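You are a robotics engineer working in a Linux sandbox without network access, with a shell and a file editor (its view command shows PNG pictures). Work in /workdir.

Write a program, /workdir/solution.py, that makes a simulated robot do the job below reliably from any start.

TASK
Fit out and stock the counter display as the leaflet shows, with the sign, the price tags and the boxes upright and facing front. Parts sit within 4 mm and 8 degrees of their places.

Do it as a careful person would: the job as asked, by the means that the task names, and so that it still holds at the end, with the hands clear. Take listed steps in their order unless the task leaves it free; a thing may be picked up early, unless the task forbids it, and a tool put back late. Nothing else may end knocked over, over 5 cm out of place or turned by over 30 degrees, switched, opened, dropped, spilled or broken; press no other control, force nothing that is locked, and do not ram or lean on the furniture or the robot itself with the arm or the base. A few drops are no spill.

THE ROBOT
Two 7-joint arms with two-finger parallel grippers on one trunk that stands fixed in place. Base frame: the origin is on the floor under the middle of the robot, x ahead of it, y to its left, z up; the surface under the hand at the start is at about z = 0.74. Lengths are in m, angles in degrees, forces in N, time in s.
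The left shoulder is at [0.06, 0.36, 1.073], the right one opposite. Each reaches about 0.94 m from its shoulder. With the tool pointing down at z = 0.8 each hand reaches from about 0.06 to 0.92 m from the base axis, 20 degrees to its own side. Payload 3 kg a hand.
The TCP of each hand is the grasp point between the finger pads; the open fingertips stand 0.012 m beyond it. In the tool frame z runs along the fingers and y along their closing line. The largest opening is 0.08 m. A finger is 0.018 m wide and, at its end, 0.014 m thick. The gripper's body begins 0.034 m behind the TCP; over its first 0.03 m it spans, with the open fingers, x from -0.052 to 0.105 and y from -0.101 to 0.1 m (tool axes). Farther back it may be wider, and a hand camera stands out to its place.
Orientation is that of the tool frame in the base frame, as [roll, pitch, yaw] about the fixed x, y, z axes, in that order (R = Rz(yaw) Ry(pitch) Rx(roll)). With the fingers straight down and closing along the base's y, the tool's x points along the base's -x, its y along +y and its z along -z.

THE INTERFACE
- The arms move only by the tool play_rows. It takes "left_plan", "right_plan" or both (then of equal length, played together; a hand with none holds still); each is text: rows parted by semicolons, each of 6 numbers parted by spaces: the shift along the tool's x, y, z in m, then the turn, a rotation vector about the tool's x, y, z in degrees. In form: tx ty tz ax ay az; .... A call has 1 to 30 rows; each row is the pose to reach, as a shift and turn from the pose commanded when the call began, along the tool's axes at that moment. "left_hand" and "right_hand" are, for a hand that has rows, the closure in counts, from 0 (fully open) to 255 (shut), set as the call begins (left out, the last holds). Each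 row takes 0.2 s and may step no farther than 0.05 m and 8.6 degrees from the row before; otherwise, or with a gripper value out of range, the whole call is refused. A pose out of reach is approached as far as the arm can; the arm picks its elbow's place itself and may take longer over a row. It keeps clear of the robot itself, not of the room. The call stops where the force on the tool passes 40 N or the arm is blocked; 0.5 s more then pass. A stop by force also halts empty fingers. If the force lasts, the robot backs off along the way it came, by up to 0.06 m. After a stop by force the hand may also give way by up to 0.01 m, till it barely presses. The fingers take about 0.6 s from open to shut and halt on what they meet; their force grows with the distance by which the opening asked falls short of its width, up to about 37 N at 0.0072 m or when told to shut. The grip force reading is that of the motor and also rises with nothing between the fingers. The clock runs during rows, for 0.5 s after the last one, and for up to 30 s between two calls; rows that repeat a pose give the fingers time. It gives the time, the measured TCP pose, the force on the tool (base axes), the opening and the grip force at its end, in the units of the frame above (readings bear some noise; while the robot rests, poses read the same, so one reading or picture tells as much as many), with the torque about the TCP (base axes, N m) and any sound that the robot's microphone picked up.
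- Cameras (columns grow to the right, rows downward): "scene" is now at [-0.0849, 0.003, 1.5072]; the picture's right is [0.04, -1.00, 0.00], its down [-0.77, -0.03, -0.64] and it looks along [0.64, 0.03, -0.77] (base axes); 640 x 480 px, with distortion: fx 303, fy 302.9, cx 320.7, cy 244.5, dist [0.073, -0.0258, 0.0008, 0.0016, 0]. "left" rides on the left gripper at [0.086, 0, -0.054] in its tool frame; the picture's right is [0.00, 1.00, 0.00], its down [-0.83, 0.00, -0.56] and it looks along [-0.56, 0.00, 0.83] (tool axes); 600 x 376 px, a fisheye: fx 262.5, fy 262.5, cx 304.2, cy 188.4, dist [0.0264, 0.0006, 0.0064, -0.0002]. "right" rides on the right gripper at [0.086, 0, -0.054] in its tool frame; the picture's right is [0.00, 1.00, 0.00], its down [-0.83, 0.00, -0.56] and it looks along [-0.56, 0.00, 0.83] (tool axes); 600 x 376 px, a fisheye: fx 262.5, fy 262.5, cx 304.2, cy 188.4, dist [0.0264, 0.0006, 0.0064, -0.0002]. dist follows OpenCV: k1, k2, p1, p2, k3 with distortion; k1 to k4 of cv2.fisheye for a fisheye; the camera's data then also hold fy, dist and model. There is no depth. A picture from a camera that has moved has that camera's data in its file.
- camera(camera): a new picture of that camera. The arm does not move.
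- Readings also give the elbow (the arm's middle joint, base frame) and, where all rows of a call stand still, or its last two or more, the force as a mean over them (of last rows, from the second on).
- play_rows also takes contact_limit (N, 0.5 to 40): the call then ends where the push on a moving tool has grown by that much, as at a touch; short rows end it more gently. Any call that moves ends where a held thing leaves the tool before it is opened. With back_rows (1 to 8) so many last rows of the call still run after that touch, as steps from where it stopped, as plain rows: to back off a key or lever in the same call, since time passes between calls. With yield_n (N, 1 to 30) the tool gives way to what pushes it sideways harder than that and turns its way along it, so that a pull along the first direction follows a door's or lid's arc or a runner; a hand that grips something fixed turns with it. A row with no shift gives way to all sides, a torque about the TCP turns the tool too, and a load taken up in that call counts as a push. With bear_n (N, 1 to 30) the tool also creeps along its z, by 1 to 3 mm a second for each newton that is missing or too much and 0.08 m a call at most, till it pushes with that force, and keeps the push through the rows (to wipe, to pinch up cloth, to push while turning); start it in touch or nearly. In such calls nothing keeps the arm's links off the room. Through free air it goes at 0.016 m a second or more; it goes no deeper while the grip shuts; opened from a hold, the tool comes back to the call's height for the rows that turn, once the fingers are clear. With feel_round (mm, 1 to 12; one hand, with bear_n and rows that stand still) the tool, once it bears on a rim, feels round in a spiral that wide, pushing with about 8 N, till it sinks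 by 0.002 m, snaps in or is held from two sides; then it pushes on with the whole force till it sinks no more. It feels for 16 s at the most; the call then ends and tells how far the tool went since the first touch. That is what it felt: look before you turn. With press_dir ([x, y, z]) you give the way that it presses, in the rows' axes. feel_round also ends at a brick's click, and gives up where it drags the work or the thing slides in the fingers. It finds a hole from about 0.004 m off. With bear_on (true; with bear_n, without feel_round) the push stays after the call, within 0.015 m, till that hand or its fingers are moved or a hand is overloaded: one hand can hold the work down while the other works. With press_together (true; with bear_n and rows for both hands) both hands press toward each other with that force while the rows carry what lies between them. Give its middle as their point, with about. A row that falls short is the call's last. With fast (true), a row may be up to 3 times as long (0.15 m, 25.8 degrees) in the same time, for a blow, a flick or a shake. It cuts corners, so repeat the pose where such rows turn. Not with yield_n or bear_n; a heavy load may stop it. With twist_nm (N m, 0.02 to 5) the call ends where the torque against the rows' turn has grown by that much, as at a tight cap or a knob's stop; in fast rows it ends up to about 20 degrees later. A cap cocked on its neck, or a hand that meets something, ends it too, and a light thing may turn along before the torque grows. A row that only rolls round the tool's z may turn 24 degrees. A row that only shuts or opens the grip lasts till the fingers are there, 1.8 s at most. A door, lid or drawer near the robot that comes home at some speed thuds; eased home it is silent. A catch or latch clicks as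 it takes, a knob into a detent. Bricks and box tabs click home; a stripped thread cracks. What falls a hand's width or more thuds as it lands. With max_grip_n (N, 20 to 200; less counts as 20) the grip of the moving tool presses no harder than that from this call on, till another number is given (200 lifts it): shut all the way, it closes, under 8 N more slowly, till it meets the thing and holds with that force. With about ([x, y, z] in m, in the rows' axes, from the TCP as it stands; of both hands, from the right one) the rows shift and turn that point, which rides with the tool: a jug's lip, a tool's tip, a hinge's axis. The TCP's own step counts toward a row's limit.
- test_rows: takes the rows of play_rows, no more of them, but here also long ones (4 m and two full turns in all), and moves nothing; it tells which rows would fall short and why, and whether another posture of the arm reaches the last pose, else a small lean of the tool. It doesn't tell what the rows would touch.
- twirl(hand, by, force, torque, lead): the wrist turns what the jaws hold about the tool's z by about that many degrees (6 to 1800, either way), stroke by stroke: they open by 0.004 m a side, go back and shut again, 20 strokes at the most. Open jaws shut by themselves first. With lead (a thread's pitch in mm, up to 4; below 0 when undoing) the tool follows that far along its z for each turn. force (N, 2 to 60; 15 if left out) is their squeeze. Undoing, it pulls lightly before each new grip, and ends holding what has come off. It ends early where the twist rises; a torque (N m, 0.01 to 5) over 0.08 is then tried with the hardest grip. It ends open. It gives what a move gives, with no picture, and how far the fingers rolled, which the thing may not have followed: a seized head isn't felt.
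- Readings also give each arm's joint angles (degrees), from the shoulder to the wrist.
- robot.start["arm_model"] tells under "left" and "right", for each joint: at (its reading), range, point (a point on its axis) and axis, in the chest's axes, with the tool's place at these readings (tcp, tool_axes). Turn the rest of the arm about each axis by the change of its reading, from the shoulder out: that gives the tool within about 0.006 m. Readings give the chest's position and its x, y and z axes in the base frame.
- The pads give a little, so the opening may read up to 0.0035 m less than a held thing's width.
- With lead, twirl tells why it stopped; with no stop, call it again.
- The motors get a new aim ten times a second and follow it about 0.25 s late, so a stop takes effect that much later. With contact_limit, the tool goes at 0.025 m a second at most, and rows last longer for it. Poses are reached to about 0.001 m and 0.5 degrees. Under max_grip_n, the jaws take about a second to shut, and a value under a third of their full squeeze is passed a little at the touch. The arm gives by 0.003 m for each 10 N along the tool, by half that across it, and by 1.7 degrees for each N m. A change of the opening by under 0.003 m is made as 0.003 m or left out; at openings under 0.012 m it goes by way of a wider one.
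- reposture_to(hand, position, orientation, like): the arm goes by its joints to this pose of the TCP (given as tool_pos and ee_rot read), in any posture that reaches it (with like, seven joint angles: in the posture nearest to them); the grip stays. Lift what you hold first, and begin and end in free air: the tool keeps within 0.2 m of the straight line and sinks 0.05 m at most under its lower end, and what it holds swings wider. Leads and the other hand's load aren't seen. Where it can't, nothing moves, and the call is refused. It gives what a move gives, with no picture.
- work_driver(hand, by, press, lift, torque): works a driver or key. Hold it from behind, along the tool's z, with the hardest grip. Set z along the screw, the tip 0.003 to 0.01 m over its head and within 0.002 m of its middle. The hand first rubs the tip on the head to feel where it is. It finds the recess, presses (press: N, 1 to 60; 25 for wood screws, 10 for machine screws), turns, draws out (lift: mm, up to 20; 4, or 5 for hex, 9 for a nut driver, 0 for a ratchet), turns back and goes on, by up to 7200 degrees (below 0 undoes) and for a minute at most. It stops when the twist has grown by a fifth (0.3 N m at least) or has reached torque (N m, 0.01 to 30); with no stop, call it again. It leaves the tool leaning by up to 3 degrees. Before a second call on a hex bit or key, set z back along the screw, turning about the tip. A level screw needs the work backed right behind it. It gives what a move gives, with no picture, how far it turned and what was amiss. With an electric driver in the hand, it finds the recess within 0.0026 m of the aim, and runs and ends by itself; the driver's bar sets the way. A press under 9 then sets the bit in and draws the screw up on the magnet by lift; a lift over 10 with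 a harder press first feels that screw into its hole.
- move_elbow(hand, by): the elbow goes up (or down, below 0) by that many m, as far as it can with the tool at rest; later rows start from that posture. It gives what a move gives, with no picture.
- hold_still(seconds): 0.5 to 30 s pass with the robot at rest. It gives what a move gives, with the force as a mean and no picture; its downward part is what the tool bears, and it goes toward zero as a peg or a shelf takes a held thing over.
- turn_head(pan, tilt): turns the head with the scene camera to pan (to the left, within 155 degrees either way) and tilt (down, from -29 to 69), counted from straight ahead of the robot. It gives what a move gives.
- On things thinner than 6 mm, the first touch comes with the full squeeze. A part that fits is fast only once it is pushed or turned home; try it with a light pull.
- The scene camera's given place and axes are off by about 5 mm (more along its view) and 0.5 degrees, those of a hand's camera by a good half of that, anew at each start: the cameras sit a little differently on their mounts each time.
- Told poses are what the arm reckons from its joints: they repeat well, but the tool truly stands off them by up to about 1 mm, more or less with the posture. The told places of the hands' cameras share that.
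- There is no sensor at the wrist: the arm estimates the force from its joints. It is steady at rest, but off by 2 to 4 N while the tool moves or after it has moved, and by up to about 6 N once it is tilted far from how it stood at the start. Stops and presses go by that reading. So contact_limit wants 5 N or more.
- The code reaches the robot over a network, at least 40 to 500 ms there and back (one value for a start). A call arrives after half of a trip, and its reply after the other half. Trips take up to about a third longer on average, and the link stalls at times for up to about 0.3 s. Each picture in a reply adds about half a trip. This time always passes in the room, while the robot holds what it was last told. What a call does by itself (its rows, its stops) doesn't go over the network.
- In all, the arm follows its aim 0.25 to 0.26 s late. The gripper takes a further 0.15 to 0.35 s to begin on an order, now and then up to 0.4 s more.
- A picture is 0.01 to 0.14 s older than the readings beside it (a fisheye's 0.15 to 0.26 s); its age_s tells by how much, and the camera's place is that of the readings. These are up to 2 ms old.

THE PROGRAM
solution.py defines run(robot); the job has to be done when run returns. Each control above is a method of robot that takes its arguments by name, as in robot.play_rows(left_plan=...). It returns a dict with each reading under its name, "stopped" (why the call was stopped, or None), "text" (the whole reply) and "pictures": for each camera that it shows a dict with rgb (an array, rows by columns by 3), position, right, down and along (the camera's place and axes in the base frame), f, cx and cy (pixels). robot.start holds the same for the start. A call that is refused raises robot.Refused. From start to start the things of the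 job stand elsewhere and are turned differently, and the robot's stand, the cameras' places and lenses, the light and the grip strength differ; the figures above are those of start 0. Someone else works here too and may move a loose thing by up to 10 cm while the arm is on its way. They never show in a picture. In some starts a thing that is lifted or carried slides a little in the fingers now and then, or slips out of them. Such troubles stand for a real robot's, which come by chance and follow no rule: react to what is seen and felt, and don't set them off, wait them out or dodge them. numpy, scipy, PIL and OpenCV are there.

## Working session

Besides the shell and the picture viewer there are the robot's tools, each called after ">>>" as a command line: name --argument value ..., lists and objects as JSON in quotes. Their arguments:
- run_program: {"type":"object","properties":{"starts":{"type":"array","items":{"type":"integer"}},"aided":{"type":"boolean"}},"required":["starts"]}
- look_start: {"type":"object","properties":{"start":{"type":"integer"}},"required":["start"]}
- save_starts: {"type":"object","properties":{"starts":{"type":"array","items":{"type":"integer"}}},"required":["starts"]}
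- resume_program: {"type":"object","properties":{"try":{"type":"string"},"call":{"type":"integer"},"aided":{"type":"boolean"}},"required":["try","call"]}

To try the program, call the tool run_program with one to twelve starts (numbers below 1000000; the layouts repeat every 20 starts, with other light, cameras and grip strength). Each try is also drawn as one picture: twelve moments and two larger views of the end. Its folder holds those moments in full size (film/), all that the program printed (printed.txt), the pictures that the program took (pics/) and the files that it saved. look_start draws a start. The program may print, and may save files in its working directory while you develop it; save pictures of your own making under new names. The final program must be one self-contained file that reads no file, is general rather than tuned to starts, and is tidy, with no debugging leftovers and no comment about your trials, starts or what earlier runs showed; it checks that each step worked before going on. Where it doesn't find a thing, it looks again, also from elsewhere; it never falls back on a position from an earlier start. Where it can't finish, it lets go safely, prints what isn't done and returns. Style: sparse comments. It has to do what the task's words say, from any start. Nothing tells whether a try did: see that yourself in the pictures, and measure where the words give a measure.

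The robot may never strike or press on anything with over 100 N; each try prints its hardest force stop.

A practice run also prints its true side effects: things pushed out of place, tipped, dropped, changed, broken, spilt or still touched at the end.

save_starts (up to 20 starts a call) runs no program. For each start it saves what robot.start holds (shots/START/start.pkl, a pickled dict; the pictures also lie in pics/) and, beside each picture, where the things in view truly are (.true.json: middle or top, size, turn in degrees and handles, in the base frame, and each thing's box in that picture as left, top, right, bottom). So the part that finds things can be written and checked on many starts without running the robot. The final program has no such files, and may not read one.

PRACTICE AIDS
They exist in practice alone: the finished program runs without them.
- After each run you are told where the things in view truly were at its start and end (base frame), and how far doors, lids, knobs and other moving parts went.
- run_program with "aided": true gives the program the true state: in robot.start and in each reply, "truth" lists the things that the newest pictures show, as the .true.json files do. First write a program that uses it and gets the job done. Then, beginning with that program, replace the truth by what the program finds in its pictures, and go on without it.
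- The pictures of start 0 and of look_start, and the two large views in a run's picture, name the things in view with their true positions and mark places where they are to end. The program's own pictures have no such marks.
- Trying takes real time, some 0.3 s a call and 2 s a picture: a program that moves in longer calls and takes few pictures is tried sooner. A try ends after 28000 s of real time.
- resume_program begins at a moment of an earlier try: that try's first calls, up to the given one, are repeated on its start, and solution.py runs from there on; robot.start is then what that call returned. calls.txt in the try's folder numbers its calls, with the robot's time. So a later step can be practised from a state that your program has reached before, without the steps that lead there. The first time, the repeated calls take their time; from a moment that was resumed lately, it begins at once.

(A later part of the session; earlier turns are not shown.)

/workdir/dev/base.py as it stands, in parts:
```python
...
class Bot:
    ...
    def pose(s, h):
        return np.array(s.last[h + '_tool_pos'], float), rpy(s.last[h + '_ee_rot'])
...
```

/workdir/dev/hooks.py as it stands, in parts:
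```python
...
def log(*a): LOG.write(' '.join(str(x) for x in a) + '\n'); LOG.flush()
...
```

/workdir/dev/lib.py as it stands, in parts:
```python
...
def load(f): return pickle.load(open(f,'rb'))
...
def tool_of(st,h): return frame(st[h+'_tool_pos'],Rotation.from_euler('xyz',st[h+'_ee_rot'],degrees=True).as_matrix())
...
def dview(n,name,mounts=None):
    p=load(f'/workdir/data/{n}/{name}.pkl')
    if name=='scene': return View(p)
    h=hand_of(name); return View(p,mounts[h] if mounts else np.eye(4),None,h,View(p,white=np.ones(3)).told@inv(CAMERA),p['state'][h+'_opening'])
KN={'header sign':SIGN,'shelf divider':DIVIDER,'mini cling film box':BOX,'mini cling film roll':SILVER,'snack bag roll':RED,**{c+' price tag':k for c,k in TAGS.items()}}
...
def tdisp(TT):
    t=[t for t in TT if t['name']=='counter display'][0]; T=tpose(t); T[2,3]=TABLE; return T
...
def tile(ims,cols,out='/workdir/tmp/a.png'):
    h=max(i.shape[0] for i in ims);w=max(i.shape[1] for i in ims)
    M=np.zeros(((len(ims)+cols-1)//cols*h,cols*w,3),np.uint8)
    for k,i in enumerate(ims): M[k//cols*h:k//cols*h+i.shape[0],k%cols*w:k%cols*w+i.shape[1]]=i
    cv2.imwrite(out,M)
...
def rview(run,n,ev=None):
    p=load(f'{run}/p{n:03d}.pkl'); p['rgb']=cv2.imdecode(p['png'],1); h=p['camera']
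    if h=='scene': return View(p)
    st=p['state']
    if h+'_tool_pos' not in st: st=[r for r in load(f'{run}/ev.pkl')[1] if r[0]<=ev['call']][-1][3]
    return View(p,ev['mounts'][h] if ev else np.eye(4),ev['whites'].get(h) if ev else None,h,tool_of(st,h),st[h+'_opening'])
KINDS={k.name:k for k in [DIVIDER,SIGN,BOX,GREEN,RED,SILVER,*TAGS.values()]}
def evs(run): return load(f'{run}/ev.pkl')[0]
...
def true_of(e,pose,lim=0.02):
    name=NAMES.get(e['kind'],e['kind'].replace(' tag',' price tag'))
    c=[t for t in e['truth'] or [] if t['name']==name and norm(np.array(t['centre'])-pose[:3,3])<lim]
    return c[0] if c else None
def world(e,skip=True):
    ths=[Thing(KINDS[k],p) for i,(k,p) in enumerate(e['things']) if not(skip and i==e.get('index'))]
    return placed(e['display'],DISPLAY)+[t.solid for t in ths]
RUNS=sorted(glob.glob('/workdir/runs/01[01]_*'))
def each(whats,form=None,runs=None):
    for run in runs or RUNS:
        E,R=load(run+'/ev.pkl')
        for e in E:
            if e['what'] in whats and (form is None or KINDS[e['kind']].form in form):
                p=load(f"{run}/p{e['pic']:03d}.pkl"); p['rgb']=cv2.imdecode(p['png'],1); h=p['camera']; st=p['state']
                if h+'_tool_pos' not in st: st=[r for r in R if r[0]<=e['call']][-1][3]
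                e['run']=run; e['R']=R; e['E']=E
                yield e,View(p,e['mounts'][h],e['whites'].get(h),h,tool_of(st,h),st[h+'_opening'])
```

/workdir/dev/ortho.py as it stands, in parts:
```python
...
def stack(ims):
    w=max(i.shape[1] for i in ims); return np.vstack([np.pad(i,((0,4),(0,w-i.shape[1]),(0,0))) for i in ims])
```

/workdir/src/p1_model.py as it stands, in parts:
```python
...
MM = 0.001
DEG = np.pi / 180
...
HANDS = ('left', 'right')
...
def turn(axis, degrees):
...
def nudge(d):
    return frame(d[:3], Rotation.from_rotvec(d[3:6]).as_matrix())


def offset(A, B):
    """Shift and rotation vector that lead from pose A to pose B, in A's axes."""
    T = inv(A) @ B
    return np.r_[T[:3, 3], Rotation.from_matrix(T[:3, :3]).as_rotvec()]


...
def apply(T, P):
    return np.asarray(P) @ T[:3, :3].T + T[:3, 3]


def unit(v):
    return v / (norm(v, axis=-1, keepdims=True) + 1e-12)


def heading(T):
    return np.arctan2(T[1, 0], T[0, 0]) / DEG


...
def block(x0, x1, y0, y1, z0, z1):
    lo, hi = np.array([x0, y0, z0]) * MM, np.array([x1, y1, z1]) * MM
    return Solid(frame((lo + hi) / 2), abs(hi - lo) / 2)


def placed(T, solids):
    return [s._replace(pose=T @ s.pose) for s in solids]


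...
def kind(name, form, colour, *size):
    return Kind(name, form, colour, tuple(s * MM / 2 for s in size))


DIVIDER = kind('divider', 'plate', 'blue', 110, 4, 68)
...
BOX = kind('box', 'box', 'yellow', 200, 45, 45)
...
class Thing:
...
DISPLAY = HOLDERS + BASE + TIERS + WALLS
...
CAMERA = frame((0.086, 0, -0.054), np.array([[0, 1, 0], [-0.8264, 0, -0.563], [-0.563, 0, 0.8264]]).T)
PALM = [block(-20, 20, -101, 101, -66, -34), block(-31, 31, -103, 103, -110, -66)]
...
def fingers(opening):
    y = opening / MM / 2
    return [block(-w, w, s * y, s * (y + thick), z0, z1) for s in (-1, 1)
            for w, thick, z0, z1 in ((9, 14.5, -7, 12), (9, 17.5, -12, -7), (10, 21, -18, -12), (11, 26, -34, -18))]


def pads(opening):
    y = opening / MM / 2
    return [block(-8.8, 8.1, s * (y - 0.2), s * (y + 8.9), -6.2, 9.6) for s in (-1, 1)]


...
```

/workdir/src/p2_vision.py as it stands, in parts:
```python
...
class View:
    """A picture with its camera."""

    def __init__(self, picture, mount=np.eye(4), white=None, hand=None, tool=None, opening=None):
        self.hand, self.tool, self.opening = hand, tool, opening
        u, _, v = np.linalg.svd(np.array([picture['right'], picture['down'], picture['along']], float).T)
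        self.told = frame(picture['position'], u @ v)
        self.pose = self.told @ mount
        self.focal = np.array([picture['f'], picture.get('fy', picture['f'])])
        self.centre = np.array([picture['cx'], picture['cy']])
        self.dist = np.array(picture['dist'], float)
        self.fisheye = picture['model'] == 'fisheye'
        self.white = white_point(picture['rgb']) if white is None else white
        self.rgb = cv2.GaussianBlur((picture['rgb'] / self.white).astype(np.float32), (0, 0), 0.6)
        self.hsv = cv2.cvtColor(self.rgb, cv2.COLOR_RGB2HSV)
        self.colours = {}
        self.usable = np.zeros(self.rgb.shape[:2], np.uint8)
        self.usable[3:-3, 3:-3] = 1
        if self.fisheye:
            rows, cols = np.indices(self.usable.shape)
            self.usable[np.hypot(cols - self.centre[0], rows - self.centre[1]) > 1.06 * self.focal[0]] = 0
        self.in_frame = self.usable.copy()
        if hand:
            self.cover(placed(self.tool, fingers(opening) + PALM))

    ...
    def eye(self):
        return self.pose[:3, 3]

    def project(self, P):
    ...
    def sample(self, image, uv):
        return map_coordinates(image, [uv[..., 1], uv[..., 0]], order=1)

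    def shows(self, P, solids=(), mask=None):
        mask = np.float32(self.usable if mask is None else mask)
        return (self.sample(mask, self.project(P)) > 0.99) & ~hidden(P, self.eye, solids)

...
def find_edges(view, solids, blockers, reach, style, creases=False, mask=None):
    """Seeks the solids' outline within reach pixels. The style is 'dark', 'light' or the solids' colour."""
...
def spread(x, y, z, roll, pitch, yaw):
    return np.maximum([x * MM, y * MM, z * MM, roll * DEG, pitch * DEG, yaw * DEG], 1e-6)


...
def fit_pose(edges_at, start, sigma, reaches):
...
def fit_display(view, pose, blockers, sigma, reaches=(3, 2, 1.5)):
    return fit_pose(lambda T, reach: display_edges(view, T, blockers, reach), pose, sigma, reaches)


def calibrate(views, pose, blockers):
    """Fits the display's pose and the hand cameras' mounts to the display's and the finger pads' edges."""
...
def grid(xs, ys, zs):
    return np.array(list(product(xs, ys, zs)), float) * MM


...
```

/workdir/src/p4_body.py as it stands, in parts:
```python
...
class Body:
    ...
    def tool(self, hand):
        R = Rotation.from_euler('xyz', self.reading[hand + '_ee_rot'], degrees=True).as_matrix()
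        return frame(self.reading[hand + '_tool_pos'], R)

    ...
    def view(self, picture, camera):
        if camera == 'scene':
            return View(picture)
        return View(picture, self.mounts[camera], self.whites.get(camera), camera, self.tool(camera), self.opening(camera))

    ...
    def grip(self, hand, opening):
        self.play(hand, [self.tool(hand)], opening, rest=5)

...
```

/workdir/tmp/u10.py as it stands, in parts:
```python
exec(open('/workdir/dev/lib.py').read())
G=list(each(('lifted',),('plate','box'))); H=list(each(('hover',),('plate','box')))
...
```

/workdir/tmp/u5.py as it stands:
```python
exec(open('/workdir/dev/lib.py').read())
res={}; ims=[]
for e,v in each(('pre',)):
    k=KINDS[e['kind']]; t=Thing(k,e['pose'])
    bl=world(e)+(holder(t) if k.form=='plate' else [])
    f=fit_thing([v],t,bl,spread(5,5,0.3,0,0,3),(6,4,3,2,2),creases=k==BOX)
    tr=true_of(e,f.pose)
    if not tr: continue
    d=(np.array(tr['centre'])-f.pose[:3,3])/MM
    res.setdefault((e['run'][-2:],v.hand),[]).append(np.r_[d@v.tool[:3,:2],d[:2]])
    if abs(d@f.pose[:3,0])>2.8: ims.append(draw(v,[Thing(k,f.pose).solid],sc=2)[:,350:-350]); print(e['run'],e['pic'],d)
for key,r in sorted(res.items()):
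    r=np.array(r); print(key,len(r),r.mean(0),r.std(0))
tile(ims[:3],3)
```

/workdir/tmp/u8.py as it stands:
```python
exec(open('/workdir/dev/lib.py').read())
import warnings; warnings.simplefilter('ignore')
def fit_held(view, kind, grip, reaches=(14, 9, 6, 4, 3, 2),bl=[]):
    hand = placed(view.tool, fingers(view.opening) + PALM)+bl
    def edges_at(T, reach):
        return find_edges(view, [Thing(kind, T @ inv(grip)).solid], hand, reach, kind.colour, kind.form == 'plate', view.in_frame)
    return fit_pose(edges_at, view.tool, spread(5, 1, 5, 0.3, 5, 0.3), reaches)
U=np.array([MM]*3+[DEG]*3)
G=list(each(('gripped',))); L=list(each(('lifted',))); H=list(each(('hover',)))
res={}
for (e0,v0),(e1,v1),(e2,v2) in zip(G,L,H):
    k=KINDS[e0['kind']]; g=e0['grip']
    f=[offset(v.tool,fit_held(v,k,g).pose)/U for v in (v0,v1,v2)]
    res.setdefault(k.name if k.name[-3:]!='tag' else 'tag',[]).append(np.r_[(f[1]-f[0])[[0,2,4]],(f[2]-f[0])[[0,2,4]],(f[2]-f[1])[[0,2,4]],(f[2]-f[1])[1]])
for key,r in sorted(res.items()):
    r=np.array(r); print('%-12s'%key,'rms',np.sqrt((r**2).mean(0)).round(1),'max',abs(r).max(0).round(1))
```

```bash
cd /workdir; python3 - <<'EOF'
s=open('src/p2_vision.py').read()
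s=s.replace("white=None, hand=None, tool=None, opening=None):\n        self.hand, self.tool, self.opening = hand, tool, opening\n","white=None, hand=None, opening=None):\n        self.hand, self.opening = hand, opening\n")
s=s.replace("        self.pose = self.told @ mount\n","        self.pose, self.tool = self.told @ mount, self.told @ inv(CAMERA)\n")
open('src/p2_vision.py','w').write(s)
s=open('dev/lib.py').read()
s=s.replace("h,View(p,white=np.ones(3)).told@inv(CAMERA),","h,").replace("h,tool_of(st,h),","h,")
s=s[:s.index('def each')]+'''import os
def rawview(run,n,mounts,whites,R,call):
    p=load(f"{run}/p{n:03d}.pkl"); p['rgb']=cv2.imdecode(p['png'],1); h=p['camera']; st=p['state']
    if h=='scene': return View(p)
    if h+'_tool_pos' not in st: st=[r for r in R if r[0]<=call][-1][3]
    v=View(p,mounts[h],whites.get(h),h,st[h+'_opening']); v.reading=tool_of(st,h); return v
def recal(run,E,R):
    if not os.path.exists(run+'/recal.pkl'):
        e=E[0]; vs=[rawview(run,n,{h:np.eye(4) for h in HANDS},e['whites'],R,3) for n in range(2,8)]
        f,m=calibrate(vs,e['fit'][0],[Thing(KINDS[k],p).solid for k,p in e['things']]); pickle.dump((f.pose,m),open(run+'/recal.pkl','wb'))
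    return load(run+'/recal.pkl')
def each(whats,form=None,runs=None):
    for run in runs or RUNS:
        E,R=load(run+'/ev.pkl'); old=run.split('/')[-1]<'012'
        if old: disp,mounts=recal(run,E,R)
        for e in E:
            if e['what'] in whats and (form is None or KINDS[e['kind']].form in form):
                if old: e['mounts'],e['display']=mounts,disp
                e['run']=run; e['R']=R; e['E']=E
                yield e,rawview(run,e['pic'],e['mounts'],e['whites'],R,e['call'])
'''
open('dev/lib.py','w').write(s)
EOF
python3 tmp/u5.py; python3 tmp/u8.py
```

```text
/workdir/runs/011_start41 49 [-0.78 -2.97  0.02]
/workdir/runs/011_start44 109 [-5.23 -1.45  0.22]
('13', 'left') 11 [ 1.21 -0.48 -1.13  0.54] [0.55 0.74 0.71 0.69]
('13', 'right') 4 [ 0.98 -0.05 -0.16 -0.91] [0.24 0.27 0.34 0.37]
('41', 'left') 11 [ 0.21 -0.12 -0.52  0.27] [0.46 0.68 0.52 0.35]
('41', 'right') 4 [ 2.22  0.02 -0.86 -2.44] [0.75 1.16 0.15 0.41]
('42', 'left') 10 [ 0.97  0.02 -0.83  0.33] [0.44 0.56 0.65 0.46]
('42', 'right') 5 [ 1.84  0.75 -1.43 -1.55] [0.28 0.94 0.61 0.31]
('43', 'left') 12 [ 1.7   0.3  -1.2   1.21] [0.62 0.85 0.69 0.85]
('43', 'right') 3 [ 1.23  0.8  -0.87 -1.18] [0.29 0.2  0.21 0.28]
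('44', 'left') 10 [ 0.87  0.1  -0.44  0.43] [0.63 0.59 0.76 0.74]
('44', 'right') 5 [ 2.18  1.66 -2.38 -1.53] [1.57 0.63 1.54 0.69]
('45', 'left') 10 [0.51 1.25 0.17 1.36] [0.82 0.45 0.76 0.49]
('45', 'right') 5 [-0.46  0.19 -0.03  0.72] [0.22 0.85 0.61 0.35]
('46', 'left') 10 [ 0.72 -0.   -0.58 -0.03] [0.64 0.54 0.86 0.39]
('46', 'right') 5 [ 1.1  -0.24  0.21 -0.45] [0.29 0.22 0.19 1.06]
box          rms [0.1 0.3 0.3 0.2 0.6 0.3 0.2 0.5 0.3 0.1] max [0.4 0.7 0.7 0.5 1.1 0.9 0.5 1.2 0.6 0.3]
divider      rms [0.8 1.  1.1 2.1 4.2 1.5 1.8 4.  0.9 0.4] max [ 2.   1.6  2.   6.5 14.5  3.1  6.1 14.2  2.9  1.5]
green roll   rms [0.2 0.7 1.1 2.5 1.4 1.9 2.5 1.6 2.3 0.1] max [0.8 3.2 4.9 8.9 4.3 5.2 8.8 4.3 5.5 0.5]
red roll     rms [0.3 0.5 0.9 1.5 1.3 1.6 1.4 1.1 1.3 0.1] max [0.9 1.4 2.1 4.  3.5 3.4 3.8 3.6 4.1 0.5]
sign         rms [1.6 1.6 1.3 1.9 1.2 1.4 2.4 1.9 1.4 0.1] max [3.6 3.2 2.8 3.7 1.9 2.9 6.  3.6 2.7 0.2]
silver roll  rms [1.2 0.6 0.8 2.5 1.3 1.2 2.  1.  1.1 0.3] max [5.3 1.8 2.  6.9 3.3 3.3 6.5 2.4 3.2 0.8]
tag          rms [2.9 1.3 2.  2.9 1.5 2.1 0.8 1.2 1.2 0.1] max [5.8 2.7 4.5 5.7 3.1 5.7 2.5 3.3 3.1 0.4]
```

```bash
cd /workdir; cat > tmp/u11.py <<'EOF'
exec(open('/workdir/dev/lib.py').read())
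import warnings; warnings.simplefilter('ignore')
def fit_held(view, kind, grip, reaches=(12, 8, 5, 3, 2),creases=False,sig=(4, 1, 0.7, 0.3, 0.7, 0.3)):
    hand = placed(view.tool, fingers(view.opening) + PALM)
    solid = Thing(kind, inv(grip)).solid
    if solid.round: solid = solid._replace(half=np.minimum(solid.half, [1, view.opening / 2 + 0.4 * MM, view.opening / 2 + 0.4 * MM]))
    def edges_at(T, reach):
        edges = find_edges(view, placed(T, [solid]), hand, reach, kind.colour, creases, view.in_frame)
        side = view.tool[:3, 1]
        across = abs(unit(edges.slope) @ side) > 0.7
        slope = np.where(across[:, None], np.outer(edges.slope @ side, side), edges.slope)
        return edges._replace(slope=slope, weight=edges.weight * np.where(across, 0.3, 1))
    return fit_pose(edges_at, view.tool, spread(*sig), reaches)
U=np.array([MM]*3+[DEG]*3)
res={}
for e,v in each(('hover',)):
    k=KINDS[e['kind']]; g=e['grip']; D=e['display']
    Dt=tdisp(e['E'][0]['truth'])
    T0=v.reading@inv(g)
    f=fit_held(v,k,g); T=f.pose@inv(g)
    fd=fit_display(v,D,world(e)[len(DISPLAY):]+[Thing(k,T).solid._replace(half=np.array(k.half)+2*MM)],spread(2,2,0.5,0,0,0.3),(5,3,2,1.5))
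    tr=true_of(e,T)
    c=np.array(tr['centre']) if tr else np.full(3,np.nan)
    ax=v.tool[:3,:2]/MM
    dd=(apply(fd.pose@inv(D),T[:3,3])-T[:3,3])
    e0=((c-T0[:3,3])-(Dt[:3,3]-D[:3,3])*[1,1,0])@ax; e1=((c-T[:3,3])-(Dt[:3,3]-D[:3,3])*[1,1,0]+dd*[1,1,0])@ax
    res.setdefault(k.name if k.name[-3:]!='tag' else 'tag',[]).append(np.r_[e0,e1,(T[:3,3]-T0[:3,3])@ax,dd@ax,f.support,fd.support,fd.count])
print('dead x y | vis x y | held x y | disp x y')
for key,r in sorted(res.items()):
    r=np.array(r); print('%-12s'%key,'mean',np.nanmean(r,0)[:8].round(1),'sd',np.nanstd(r,0)[:8].round(1),'max',np.nanmax(abs(r),0)[:4].round(1),'min',r[:,8:].min(0))
EOF
python3 tmp/u11.py
```

```text
dead x y | vis x y | held x y | disp x y
box          mean [ 0.7 -0.2  1.2  0.  -1.8  0.3 -1.4  0.4] sd [0.6 0.6 1.1 0.7 0.8 0.5 1.  0.5] max [2.1 1.5 4.2 1.4] min [  0.1    0.27 265.  ]
divider      mean [ 1.   0.   0.7  0.2 -0.8 -0.1 -1.   0.1] sd [0.6 0.6 0.5 0.4 1.1 0.6 0.5 0.7] max [2.2 1.1 1.6 1.1] min [  0.01   0.64 691.  ]
green roll   mean [ nan  nan  nan  nan -1.4 -0.5 -0.7 -0.4] sd [nan nan nan nan 1.3 0.7 0.9 0.7] max [nan nan nan nan] min [  0.04   0.29 293.  ]
red roll     mean [ 0.9  0.1  0.7  0.4 -0.7 -0.1 -0.9 -0.2] sd [0.6 0.5 0.6 0.5 1.8 0.5 0.8 0.6] max [1.7 1.1 1.7 1.3] min [  0.05   0.37 297.  ]
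sign         mean [ 1.  -0.2 -0.2 -0.5 -0.4  0.1 -1.5 -0.2] sd [0.8 0.6 0.5 0.6 0.6 0.4 0.3 0.3] max [2.  1.4 1.  1.5] min [  0.01   0.72 316.  ]
silver roll  mean [ 0.2 -0.3  0.6 -0.3 -1.3  0.3 -0.9  0.4] sd [1.8 0.7 3.1 0.7 2.1 0.4 1.  0.5] max [3.1 1.7 6.6 1.9] min [ 0.    0.38 48.  ]
tag          mean [ 0.7  0.1  0.9  0.2 -1.2 -0.2 -1.1 -0.2] sd [0.6 0.9 1.  0.6 0.4 0.6 1.1 0.6] max [1.7 2.5 3.4 1.2] min [  0.01   0.55 319.  ]
```

```bash
cd /workdir; cat > tmp/u12.py <<'EOF'
exec(open('/workdir/dev/lib.py').read())
U=np.array([MM]*3+[DEG]*3)
A=[]
for run in RUNS:
    D,m=load(run+'/recal.pkl'); E=evs(run); Dt=tdisp(E[0]['truth'])
    print(run[-2:],(offset(Dt,D)/U)[[0,1,2,5]],*[offset(CAMERA,CAMERA@m[h])/U for h in HANDS]); A+=[offset(np.eye(4),m[h])/U for h in HANDS]
print(np.mean(A,0),np.std(A,0))
c=load('tmp/cal.pkl'); A=[]
for n,x in (c.items() if isinstance(c,dict) else enumerate(c)):
    m=[y for y in x if isinstance(y,dict)][0]; A+=[offset(np.eye(4),m[h])/U for h in HANDS]
print(np.mean(A,0),np.std(A,0))
EOF
python3 tmp/u12.py
```

```text
13 [ 0.13 -0.04 -0.67  0.03] [-0.86  3.   -1.02  0.3   0.09 -0.07] [ 2.75  0.52  8.11 -0.02 -0.08 -0.09]
41 [-0.81  0.06 -0.2   0.53] [ 4.27  5.31  1.13 -0.01  0.13  0.06] [-1.63  1.34 -5.49  0.14  0.13 -0.03]
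42 [-0.55  0.31 -0.45 -0.41] [-0.88  3.55  6.73 -0.06  0.21 -0.03] [-0.86  0.97 -4.25  0.26  0.34 -0.22]
43 [0.33 0.3  0.47 0.35] [-0.18 -0.89  0.07  0.37  0.17 -0.05] [-1.48  1.24  2.43  0.15 -0.33 -0.11]
44 [-0.66 -0.58  0.57  0.55] [ 0.23  1.54 -1.68 -0.42  0.15 -0.08] [ 0.84  1.47 -0.66  0.17  0.16  0.25]
45 [ 0.67 -1.87  0.02 -0.26] [ 0.13  0.74  2.04  0.21  0.45 -0.2 ] [-2.49  3.97 -3.25  0.04  0.04  0.07]
46 [ 0.13 -0.33  0.39  0.55] [ 0.53  3.06  1.98  0.38  0.19 -0.11] [-0.55  2.35  0.4   0.06  0.33 -0.  ]
[-0.01  2.01  0.47  0.11  0.14 -0.04] [1.7  1.56 3.65 0.2  0.18 0.11]
[ 0.17  1.18 -1.5   0.05  0.06 -0.05] [1.93 1.81 2.97 0.17 0.17 0.15]
```

```bash
cd /workdir; cat > tmp/u13.py <<'EOF'
exec(open('/workdir/dev/lib.py').read())
U=np.array([MM]*3+[DEG]*3)
c=load('tmp/cal.pkl'); pads0=pads
data=[]
for n in range(20):
    x=c[n]; D=[y for y in x if not isinstance(y,dict)][0]; D=D.pose if hasattr(D,'pose') else D
    data.append(([dview(n,k) for k in ('dl0','dl1','dl2','dr0','dr1','dr2')],D,[]))
for run in RUNS:
    E,R=load(run+'/ev.pkl'); e=E[0]; data.append(([rawview(run,n,{h:np.eye(4) for h in HANDS},e['whites'],R,3) for n in range(2,8)],e['fit'][0],[]))
# pad residuals at nominal mount
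S=[]
for vs,D,_ in data:
    for v in (vs[0],vs[3]):
        v.pose=v.told
        f=fit_pose(lambda T,r: find_edges(v,placed(T,pads0(v.opening)),[],r,'dark',mask=v.in_frame),v.tool,spread(3,3,3,0,0,0),(9,7,5,3,2,2))
        S.append(np.r_[offset(v.tool,f.pose)[:3]/MM,f.support])
S=np.array(S); print('pads',S.mean(0),S.std(0),np.median(S,0))
pads=lambda o:[block(-1,1,-1,1,-3000,-2999)]
A=[]
for vs,D,bl in data:
    f,m=calibrate(vs,D,bl); A+=[offset(np.eye(4),m[h])/U for h in HANDS]
A=np.array(A);print(A[:40].mean(0),A[40:].mean(0),A.std(0))
EOF
python3 tmp/u13.py
```

```text
pads [ 0.57 -0.27  1.54  0.64] [2.35 1.83 2.57 0.07] [ 0.53 -0.06  1.32  0.66]
[ 0.69  0.63 -1.59 -0.02 -0.01  0.01] [0.63 1.23 0.77 0.04 0.05 0.  ] [2.03 1.72 3.27 0.17 0.18 0.13]
```

```bash
cd /workdir; sed -i 's/block(-8.8, 8.1, s \* (y - 0.2), s \* (y + 8.9), -6.2, 9.6)/block(-8.4, 8.6, s * (y - 0.2), s * (y + 8.9), -4.8, 11)/' src/p1_model.py; rm runs/*/recal.pkl; python3 tmp/u5.py; python3 tmp/u12.py | tail -2 | head -1; python3 tmp/u11.py
```

```text
/workdir/runs/011_start44 109 [-5.65 -1.09  0.2 ]
('13', 'left') 11 [ 0.72 -0.22 -0.75  0.42] [0.51 0.53 0.49 0.36]
('13', 'right') 4 [ 0.35 -0.22  0.17 -0.44] [0.28 0.23 0.23 0.16]
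('41', 'left') 11 [-0.24  0.   -0.25  0.06] [0.47 0.59 0.61 0.43]
('41', 'right') 4 [ 1.88 -0.08 -0.69 -2.16] [0.66 1.17 0.39 0.31]
('42', 'left') 10 [ 0.5   0.08 -0.55  0.28] [0.52 0.42 0.49 0.29]
('42', 'right') 5 [ 1.29  0.36 -0.95 -1.08] [0.37 0.77 0.64 0.19]
('43', 'left') 12 [ 1.18  0.47 -0.79  1.08] [0.56 0.69 0.59 0.52]
('43', 'right') 3 [ 0.54  0.28 -0.31 -0.52] [0.34 0.21 0.23 0.32]
('44', 'left') 10 [ 0.4   0.24 -0.07  0.37] [0.58 0.29 0.56 0.42]
('44', 'right') 5 [ 1.67  1.53 -2.26 -0.9 ] [1.88 0.27 1.71 0.66]
('45', 'left') 10 [0.04 1.39 0.55 1.28] [0.77 0.48 0.69 0.57]
('45', 'right') 5 [-1.06  0.03  0.21  1.32] [0.34 0.89 0.4  0.24]
('46', 'left') 10 [ 0.37  0.09 -0.29 -0.05] [0.62 0.3  0.7  0.19]
('46', 'right') 5 [ 0.45 -0.58  0.66 -0.07] [0.32 0.34 0.22 0.51]
[-0.01  0.77  1.42  0.04  0.14 -0.04] [1.69 1.54 3.63 0.21 0.18 0.11]
dead x y | vis x y | held x y | disp x y
box          mean [ 0.7 -0.2  0.3  0.1 -0.8  0.2 -1.3  0.5] sd [0.6 0.6 0.9 0.6 0.7 0.5 0.7 0.4] max [2.1 1.5 3.8 1.4] min [  0.11   0.35 291.  ]
divider      mean [ 1.   0.   0.3  0.2 -0.  -0.1 -0.8  0.1] sd [0.6 0.6 0.5 0.4 1.1 0.6 0.5 0.7] max [2.2 1.1 1.1 1. ] min [  0.01   0.64 699.  ]
green roll   mean [ nan  nan  nan  nan -0.8 -0.5 -0.8 -0.4] sd [nan nan nan nan 1.4 0.7 0.8 0.5] max [nan nan nan nan] min [  0.1    0.39 373.  ]
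red roll     mean [ 0.9  0.1 -0.1 -0.1  0.3 -0.1 -0.7 -0.5] sd [0.6 0.5 0.7 0.6 1.8 0.5 0.8 0.6] max [1.6 1.1 1.  0.9] min [  0.06   0.5  293.  ]
sign         mean [ 1.  -0.2 -0.4 -0.5 -0.   0.1 -1.4 -0.2] sd [0.8 0.6 0.5 0.6 0.6 0.5 0.4 0.3] max [2.  1.4 1.2 1.4] min [  0.01   0.73 323.  ]
silver roll  mean [ 0.2 -0.3  0.5  0.  -0.9  0.2 -0.7  0.6] sd [1.8 0.7 2.9 0.6 2.5 0.4 0.8 0.5] max [3.  1.7 9.5 1.5] min [ 0.    0.37 48.  ]
tag          mean [ 0.7  0.1  0.1  0.2 -0.2 -0.2 -0.8 -0.1] sd [0.6 0.9 1.  0.5 0.5 0.6 1.1 0.6] max [1.6 2.5 2.6 1.2] min [  0.01   0.62 316.  ]
```

```bash
cd /workdir; cat > tmp/u14.py <<'EOF'
exec(open('/workdir/dev/lib.py').read())
from scipy.optimize import least_squares
from scipy.spatial import cKDTree
import warnings; warnings.simplefilter('ignore')
def skin(solid):
    a, b, c = solid.half / MM
    P = grid(np.linspace(-a, a, 201), np.linspace(-b, b, 47), np.linspace(-c, c, 47))
    return P
def surface(view, solid):
    a, b, c = solid.half
    y, z = (v.ravel() for v in np.meshgrid(np.linspace(-b, b, 61), np.linspace(-c, c, 61)))
    out = np.hypot(y / b, z / c) if solid.round else np.maximum(abs(y / b), abs(z / c))
    ends = [np.c_[np.full(y.shape, x), y, z][out <= 1] for x in (-a, a)]
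    ring = (np.c_[0 * y, y, z] / np.maximum(out, 1e-9)[:, None])[abs(out - 0.98) < 0.02]
    P = apply(solid.pose, np.concatenate(ends + [ring + [x, 0, 0] for x in np.arange(-a, a, 0.8 * MM)]))
    return P[view.shows(P, [solid])]
def slide(before, after, solid):
    P = surface(before, placed(before.tool, [solid])[0])
    tree = cKDTree(before.project(P))
    sift = cv2.SIFT_create(contrastThreshold=0.015)
    (k0, d0), (k1, d1) = (sift.detectAndCompute(np.uint8(np.clip(v.rgb.mean(2) * 200, 0, 255)), v.usable) for v in (before, after))
    u0, u1 = (np.array([k.pt for k in ks]) for ks in (k0, k1))
    gap, nearest = tree.query(u0)
    on = gap < 2.5
    unlike = norm(d0[on, None] - d1, axis=2) + 1000 * (norm(u0[on, None] - u1, axis=2) > 60)
    good = unlike.min(1) < 0.7 * np.partition(unlike, 1, axis=1)[:, 1]
    good &= unlike.min(1) < 250
    Q, moved = apply(inv(before.tool), P[nearest[on][good]]), (u1[unlike.argmin(1)] - u0[on])[good]
    def slid(x): return nudge([x[0] * MM, 0, x[1] * MM, 0, x[2] * DEG, 0])
    def misses(x): return after.project(apply(after.tool @ slid(x), Q)) - before.project(apply(before.tool, Q)) - moved
    x = np.zeros(3)
    for scale in (10, 3, 1):
        x = least_squares(lambda x: np.r_[misses(x).ravel(), x / 8], x, loss='cauchy', f_scale=scale).x
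    return x, (norm(misses(x), axis=1) < 1.2).sum(), len(Q)
G=list(each(('gripped',),('box','roll'))); H=list(each(('hover',),('box','roll')))
res={}; t0=time.time()
for (e0,v0),(e1,v1) in zip(G,H):
    k=KINDS[e0['kind']]; g=e0['grip']
    x,n,m=slide(v0,v1,Thing(k,inv(g)).solid)
    d=[]
    for e,v in ((e0,v0),(e1,v1)):
        T=v.reading@inv(g); tr=true_of(e,T); d.append((np.array(tr['centre'])-T[:3,3])@v.tool[:3,:3]/MM if tr else np.full(3,np.nan))
    c=inv(g)[:3,3]; pred=(apply(nudge([x[0]*MM,0,x[1]*MM,0,x[2]*DEG,0]),c)-c)/MM
    err=(d[1]-d[0]-pred)[[0,2]]
    res.setdefault(k.name,[]).append(np.r_[x,err,n,m])
    if abs(x).max()>1.2 or n<6 or abs(err).max()>2: print(e0['run'][-2:],e1['pic'],k.name,x,n,m,'true',(d[1]-d[0])[[0,2]],'pred',pred[[0,2]])
for key,r in sorted(res.items()):
    r=np.array(r); print('%-12s'%key,'rms',np.sqrt(np.nanmean(r**2,0)).round(1),'min n',r[:,5].min())
print((time.time()-t0)/len(G))
EOF
python3 tmp/u14.py
```

```text
13 89 green roll [  4.67  -9.12 -12.23] 0 7 true [nan nan] pred [  4.87 -19.59]
13 101 red roll [4.06 0.59 6.11] 3 9 true [-0.88 -0.2 ] pred [5.11 7.92]
13 107 red roll [ 0.54 -1.91  1.9 ] 3 5 true [nan nan] pred [ 0.71 -0.26]
41 83 green roll [0. 0. 0.] 0 0 true [nan nan] pred [0. 0.]
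41 101 red roll [0.18 1.09 3.01] 1 2 true [ 0.98 -0.27] pred [0.56 4.66]
41 107 red roll [12.63 16.63 25.58] 1 3 true [nan nan] pred [19.37 37.55]
41 125 red roll [-0.69 -1.98 -2.76] 0 12 true [nan nan] pred [-0.88 -3.14]
42 89 green roll [0. 0. 0.] 0 0 true [nan nan] pred [0. 0.]
42 101 red roll [-1.31  2.98  1.16] 1 2 true [nan nan] pred [-1.2   4.35]
42 107 red roll [-2.02 -1.27 -3.01] 1 2 true [nan nan] pred [-2.18 -3.9 ]
42 113 silver roll [ 0.28  0.27 -1.84] 3 43 true [-0.39  2.81] pred [-0.25  2.09]
42 125 red roll [ 0.15 -0.18 -0.01] 3 3 true [ 0.88 -0.17] pred [ 0.15 -0.18]
43 83 green roll [0.96 3.74 0.73] 0 1 true [nan nan] pred [1.02 4.24]
43 101 red roll [ 5.81  4.4  -2.64] 0 4 true [-0.47  0.79] pred [5.59 1.27]
43 107 red roll [0.69 2.55 3.19] 1 2 true [nan nan] pred [1.02 5.33]
43 113 silver roll [-0.43  0.94 -2.16] 14 18 true [ 0.19 -3.22] pred [-0.63 -1.33]
43 119 silver roll [-0.47  0.12  4.5 ] 30 34 true [0.09 4.55] pred [0.03 4.02]
43 125 red roll [0.25 0.13 0.3 ] 4 5 true [nan nan] pred [0.28 0.27]
44 83 green roll [0. 0. 0.] 0 0 true [nan nan] pred [0. 0.]
44 95 green roll [-11.26  -7.7  -44.48] 1 5 true [nan nan] pred [  6.5  -62.77]
44 101 red roll [-1.87  1.65  0.43] 1 2 true [0.03 0.41] pred [-1.82  2.18]
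44 107 red roll [ 6.67 24.02 25.87] 0 5 true [nan nan] pred [13.61 44.62]
44 113 silver roll [-2.72  0.57 -0.39] 4 5 true [-0.73  1.44] pred [-2.76  0.05]
44 125 red roll [-1.29 -1.49 -2.44] 5 14 true [nan nan] pred [-1.5 -2.8]
45 83 green roll [  7.63   6.47 -15.18] 1 3 true [nan nan] pred [ 7.3  -3.52]
45 101 red roll [-0.32 -3.83 -7.14] 3 6 true [0.06 0.21] pred [ -0.48 -12.46]
45 107 red roll [-7.83 38.59 24.85] 0 6 true [nan nan] pred [-0.61 58.6 ]
45 125 red roll [ 12.51 -46.38 -72.86] 2 13 true [nan nan] pred [ 24.54 -72.87]
46 77 box [ 0.18 -0.07 -1.54] 25 29 true [ 1.03 -1.04] pred [-0.24 -2.44]
46 89 green roll [0. 0. 0.] 0 0 true [nan nan] pred [0. 0.]
46 101 red roll [  3.02  -8.28 -40.22] 1 5 true [ 0.42 -0.48] pred [ 14.11 -53.55]
46 107 red roll [30.37 25.88 55.47] 0 5 true [nan nan] pred [56.49 64.93]
46 113 silver roll [-11.57  -2.07 -14.02] 1 5 true [ 0.61 -0.17] pred [-13.78  13.12]
46 125 red roll [-2.66 -7.86 -8.19] 1 10 true [nan nan] pred [ -3.1  -12.01]
box          rms [ 0.3  0.1  0.5  0.8  0.7 37.7 41.1] min n 21.0
green roll   rms [ 3.2  3.1 10.6  nan  nan 33.7 36. ] min n 0.0
red roll     rms [ 8.2 16.  24.1  6.1 20.9  4.6  8.1] min n 0.0
silver roll  rms [ 2.6  0.5  3.3  3.2  3.  53.1 59.2] min n 1.0
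0.17731002398899623
```

```bash
cd /workdir; cat > tmp/u15.py <<'EOF'
exec(open('/workdir/dev/lib.py').read())
import warnings; warnings.simplefilter('ignore')
def skin(solid, step=1.5 * MM):
    a, b, c = solid.half
    y, z = (v.ravel() for v in np.meshgrid(np.arange(-b, b, step), np.arange(-c, c, step)))
    ends = [np.c_[np.full(y.shape, x), y, z][np.hypot(y, z) < 0.85 * b] for x in (-a, a)]
    x, y = (v.ravel() for v in np.meshgrid(np.arange(2 * step - a, a - step, step), np.arange(-0.75 * b, 0.75 * b, step)))
    return apply(solid.pose, np.concatenate(ends + [np.c_[x, y, -np.sqrt(c * c - solid.round * y * y) * np.sign(solid.pose[2, 2]) * 1]]))
def print_of(view, blur):
    shade = np.log(view.rgb.clip(0.03, 1.1)).min(2) if CH=='min' else np.log(view.rgb.clip(0.03, 1.1).mean(2))
    return np.tanh(4 * (cv2.GaussianBlur(shade, (0, 0), blur) - cv2.GaussianBlur(shade, (0, 0), 2.5 * blur)))
def slide(before, after, kind, grip):
    a, b, c = kind.half; step = 1.2 * MM
    y, z = (v.ravel() for v in np.meshgrid(*[np.arange(-0.8 * b, 0.8 * b, step)] * 2))
    ends = [np.c_[np.full(y.shape, x), y, z][np.hypot(y, z) < 0.8 * b] for x in (-a, a)]
    x, y = (v.ravel() for v in np.meshgrid(np.arange(2 * step - a, a - step, step), np.arange(-0.65 * b, 0.65 * b, step)))
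    top = np.c_[x, y, np.sqrt(c * c - (kind.form == 'roll') * y * y)]
    upright = turn('x', np.arctan2(grip[1, 2], -grip[2, 2]) / DEG)
    held = inv(grip) @ upright
    Q = apply(held, np.concatenate(ends + [top]))
    Q = Q[before.shows(apply(before.tool, Q), [Thing(kind, before.tool @ held).solid]) & (Q[:, 0] > -0.015)]
    rng, best = np.random.default_rng(0), np.zeros(3)
    for blur, count, size in ((4, 1200, 1), (2.5, 300, 0.25), (1.5, 200, 0.08), (1.5, 200, 0.03)):
        was = before.sample(print_of(before, blur), before.project(apply(before.tool, Q)))
        k = rng.choice(len(Q), 500, p=(abs(was) + 0.05) / (abs(was) + 0.05).sum())
        X = np.r_[[best, 0 * best], best + rng.normal(size=(count, 3)) * size * [5, 4, 5]]
        T = after.tool @ np.array([nudge([x * MM, 0, z * MM, 0, p * DEG, 0]) for x, z, p in X])
        now = after.sample(print_of(after, blur), after.project(Q[k] @ T[:, :3, :3].transpose(0, 2, 1) + T[:, None, :3, 3]))
        match = unit(now) @ unit(was[k])
        i = (match - PEN * norm(X, axis=1)).argmax(); best = X[i]
    return best, match[i], match[1]
G=list(each(('gripped',),('box','roll'))); H=list(each(('hover',),('box','roll')))
for CH,PEN in (('mean',0.01),):
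  res={}; t0=time.time()
  for (e0,v0),(e1,v1) in zip(G,H):
    k=KINDS[e0['kind']]; g=e0['grip']
    x,n,m=slide(v0,v1,k,g)
    d=[]
    for e,v in ((e0,v0),(e1,v1)):
        T=v.reading@inv(g); tr=true_of(e,T); d.append((np.array(tr['centre'])-T[:3,3])@v.tool[:3,:3]/MM if tr else np.full(3,np.nan))
    c=inv(g)[:3,3]; pred=(apply(nudge([x[0]*MM,0,x[1]*MM,0,x[2]*DEG,0]),c)-c)/MM
    err=(d[1]-d[0]-pred)[[0,2]]
    rs=np.random.default_rng(e0['pic']).normal(size=3)*[4,3,4]
    S=nudge([rs[0]*MM,0,rs[1]*MM,0,rs[2]*DEG,0]); v1.tool=v1.tool@inv(S); x2=slide(v0,v1,k,g)[0]
    res.setdefault(k.name,[]).append(np.r_[x,err,x2-rs-x,n])
    if abs(x).max()>1.2 or n<0.4 or abs(err).max()>2: print(e0['run'][-2:],e1['pic'],k.name,x,'%.2f %.2f'%(n,m),'true',(d[1]-d[0])[[0,2]],'pred',pred[[0,2]])
  for key,r in sorted(res.items()):
    r=np.array(r); print('%-12s'%key,'rms',np.sqrt(np.nanmean(r**2,0)).round(1),'min n',r[:,-1].min())
  print((time.time()-t0)/len(G))
EOF
python3 tmp/u15.py
```

```text
13 95 green roll [ 2.42 -0.01  1.76] 0.57 0.39 true [nan nan] pred [2.57 1.02]
13 107 red roll [ 0.43 -0.33  3.33] 0.66 0.05 true [nan nan] pred [0.76 2.57]
41 83 green roll [-0.47  0.6   0.28] 0.29 0.23 true [nan nan] pred [-0.44  0.78]
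43 83 green roll [ 6.86  1.57 -0.56] 0.38 -0.12 true [nan nan] pred [6.82 1.18]
43 95 green roll [ 2.13  0.78 -1.61] 0.46 0.36 true [nan nan] pred [ 2.01 -0.18]
43 113 silver roll [-0.37  1.   -1.86] 0.86 0.37 true [ 0.19 -3.22] pred [-0.55 -0.96]
43 119 silver roll [-0.86  0.51  4.43] 0.81 0.25 true [0.09 4.55] pred [-0.37  4.35]
44 83 green roll [ 6.81 -1.54  1.1 ] 0.29 0.07 true [nan nan] pred [ 6.94 -0.81]
44 95 green roll [-0.98  1.54  1.4 ] 0.46 0.38 true [nan nan] pred [-0.81  3.41]
44 113 silver roll [-0.04  0.18  1.54] 0.86 0.78 true [-0.73  1.44] pred [0.16 2.22]
46 89 green roll [ 8.2  -0.47 -6.44] 0.45 0.15 true [nan nan] pred [ 8.   -5.99]
46 95 green roll [ 2.67 -0.85  0.82] 0.37 0.10 true [nan nan] pred [ 2.74 -0.38]
46 113 silver roll [ 4.07 -1.95  0.8 ] 0.39 0.30 true [ 0.61 -0.17] pred [ 4.09 -2.83]
box          rms [0.1 0.2 0.3 0.7 0.7 4.9 2.7 4.3 0.9] min n 0.6451810598373413
green roll   rms [2.9 0.7 1.6 nan nan 3.3 0.9 2.7 0.6] min n 0.2890869975090027
red roll     rms [0.2 0.3 0.8 0.6 0.4 0.2 0.7 1.  0.8] min n 0.6647080183029175
silver roll  rms [0.9 0.5 1.1 0.9 0.9 0.8 0.9 0.9 0.8] min n 0.39346104860305786
0.3824384081494677
```

```bash
cd /workdir; cat > tmp/u16.py <<'EOF'
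exec(open('/workdir/dev/lib.py').read())
def face(view,thing,blockers,n=(40,20)):
    a,b,c=np.array(thing.kind.half)/MM
    e=apply(inv(thing.pose),view.eye); side=np.sign(e[1])
    P=apply(thing.pose,grid(np.linspace(-0.85*a,0.85*a,n[0]),[side*b],np.linspace(-0.4*c,0.8*c,n[1])))
    ok=view.shows(P,blockers); uv=view.project(P)
    return side,ok,np.stack([view.sample(view.rgb[...,i],uv) for i in range(3)],-1),(abs(e[1])-b*MM)/norm(e)
res={}; ims={}
for e,v in each(('pre','post'),('plate','box')):
    for i,(kn,pose) in enumerate(e['things']):
        k=KINDS[kn]
        if k.form=='roll' or k==DIVIDER or norm(pose[:3,3]-v.eye)>0.33: continue
        t=Thing(k,e['fit'][0] if i==e['index'] else pose)
        if k==BOX and i!=e['index'] and abs(heading(pose))<20: continue
        bl=placed(e['display'],DISPLAY)+[Thing(KINDS[a],p).solid for j,(a,p) in enumerate(e['things']) if j!=i]
        side,ok,rgb,sl=face(v,t,bl)
        if ok.mean()<0.4 or sl<0.12: continue
        px=rgb[ok]; hsv=cv2.cvtColor(px[None].astype(np.float32),cv2.COLOR_RGB2HSV)[0]
        lum=np.log(px.clip(0.03).min(1)) ; lum2=np.log(px.clip(0.03).mean(1))
        teal=((px[:,1]>px[:,0]*1.15)).mean()
        res.setdefault((kn,side,i==e['index']),[]).append([sl,np.percentile(lum,92)-np.percentile(lum,8),np.percentile(lum2,92)-np.percentile(lum2,8),teal])
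        if len(ims.setdefault((kn,side),[]))<3 and (i==e['index'] or side>0):
            r=face(v,t,bl,(160,80)); im=(r[2]*r[1][:,None]).reshape(160,80,3).transpose(1,0,2)[::-1,::int(-side),::-1]; ims[kn,side].append(np.uint8(np.clip(im*190,0,255)))
for key,r in sorted(res.items()):
    r=np.array(r); print(key,len(r),r.min(0),r.max(0))
tile(sum([ims[k]+[np.zeros((80,160,3),np.uint8)]*(3-len(ims[k])) for k in sorted(ims)],[]),6)
EOF
python3 tmp/u16.py
```

```text
('box', np.float64(-1.0), False) 37 [0.14 0.23 0.22 0.  ] [0.56 2.18 0.93 0.35]
('box', np.float64(-1.0), True) 49 [0.16 0.25 0.17 0.  ] [0.19 1.43 0.56 0.17]
('box', np.float64(1.0), True) 6 [0.17 1.56 0.39 0.  ] [0.2  2.03 0.51 0.  ]
('green tag', np.float64(-1.0), False) 3 [0.84 0.53 0.57 0.  ] [0.84 0.85 0.84 0.09]
('green tag', np.float64(-1.0), True) 14 [0.31 0.44 0.42 0.  ] [0.35 0.84 0.71 0.1 ]
('green tag', np.float64(1.0), False) 8 [0.42 0.38 0.3  0.66] [0.64 0.76 0.49 1.  ]
('red tag', np.float64(-1.0), False) 7 [0.24 0.47 0.44 0.  ] [0.27 0.74 0.52 0.  ]
('red tag', np.float64(-1.0), True) 14 [0.27 0.51 0.5  0.  ] [0.36 1.09 0.74 0.  ]
('red tag', np.float64(1.0), False) 19 [0.23 0.24 0.21 0.  ] [0.69 0.88 0.43 0.  ]
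('sign', np.float64(-1.0), False) 36 [0.23 0.71 0.08 0.  ] [0.72 3.13 1.29 0.  ]
('sign', np.float64(-1.0), True) 12 [0.28 2.14 0.39 0.  ] [0.31 2.96 0.58 0.  ]
('sign', np.float64(1.0), False) 10 [0.23 0.6  0.16 0.  ] [0.25 1.09 0.29 0.  ]
('sign', np.float64(1.0), True) 2 [0.31 0.58 0.08 0.  ] [0.31 0.65 0.09 0.  ]
('white tag', np.float64(-1.0), False) 7 [0.71 0.67 0.66 0.  ] [0.79 1.17 1.07 0.  ]
('white tag', np.float64(-1.0), True) 14 [0.31 0.57 0.57 0.  ] [0.34 0.8  0.77 0.  ]
('white tag', np.float64(1.0), False) 14 [0.33 0.37 0.33 0.  ] [0.61 0.61 0.55 0.  ]
('yellow tag', np.float64(-1.0), False) 9 [0.14 0.6  0.44 0.  ] [0.85 1.59 0.81 0.  ]
('yellow tag', np.float64(-1.0), True) 14 [0.3  0.55 0.5  0.  ] [0.34 0.89 0.75 0.  ]
('yellow tag', np.float64(1.0), False) 18 [0.12 0.13 0.15 0.  ] [0.52 0.74 0.44 0.  ]
```

View /workdir/tmp/a.png

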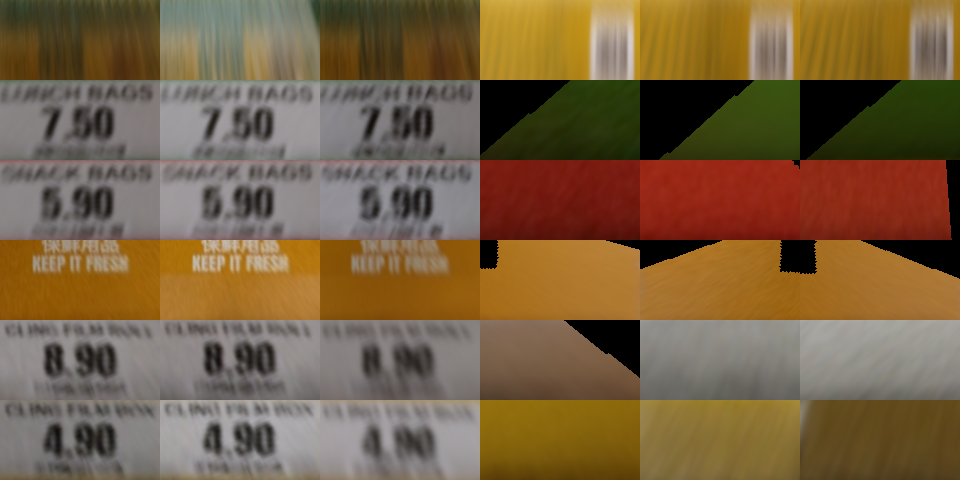

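```bash
cd /workdir; cat > tmp/u17.py <<'EOF'
exec(open('/workdir/dev/lib.py').read())
best={}
for e,v in each(('hover','post','near','lifted'),runs=RUNS[:3]):
    for i,(kn,pose) in enumerate(e['things']):
        if kn!='box' or i==e['index']: continue
        bl=placed(e['display'],DISPLAY)+[Thing(KINDS[a],p).solid for j,(a,p) in enumerate(e['things']) if j!=i]
        for name,F in (('front',np.eye(4)),('back',turn('z',180)),('top',turn('x',-90))):
            T=pose@F; ey=apply(inv(T),v.eye)
            if ey[1]>-0.03: continue
            P=apply(T,grid(np.linspace(-99,99,50),[-22.6],np.linspace(22,-22,12))); ok=v.shows(P,bl)
            sc=ok.mean()**2*(-ey[1]-.0225)/norm(ey)**2
            best.setdefault(name,[]).append((sc,v,T))
ims=[]
for name in ('front','back','top'):
    for sc,v,T in sorted(best[name],key=lambda x:-x[0])[:9:3]:
        uv=v.project(apply(T,grid(np.linspace(-100,100,400),[-22.6],np.linspace(22.5,-22.5,90))))
        im=np.stack([v.sample(v.rgb[...,i],uv) for i in (2,1,0)],-1).reshape(400,90,3).transpose(1,0,2); ims.append(np.uint8(np.clip(im*210,0,255)))
tile(ims,3)
EOF
python3 tmp/u17.py
```

```text
(no output)
```

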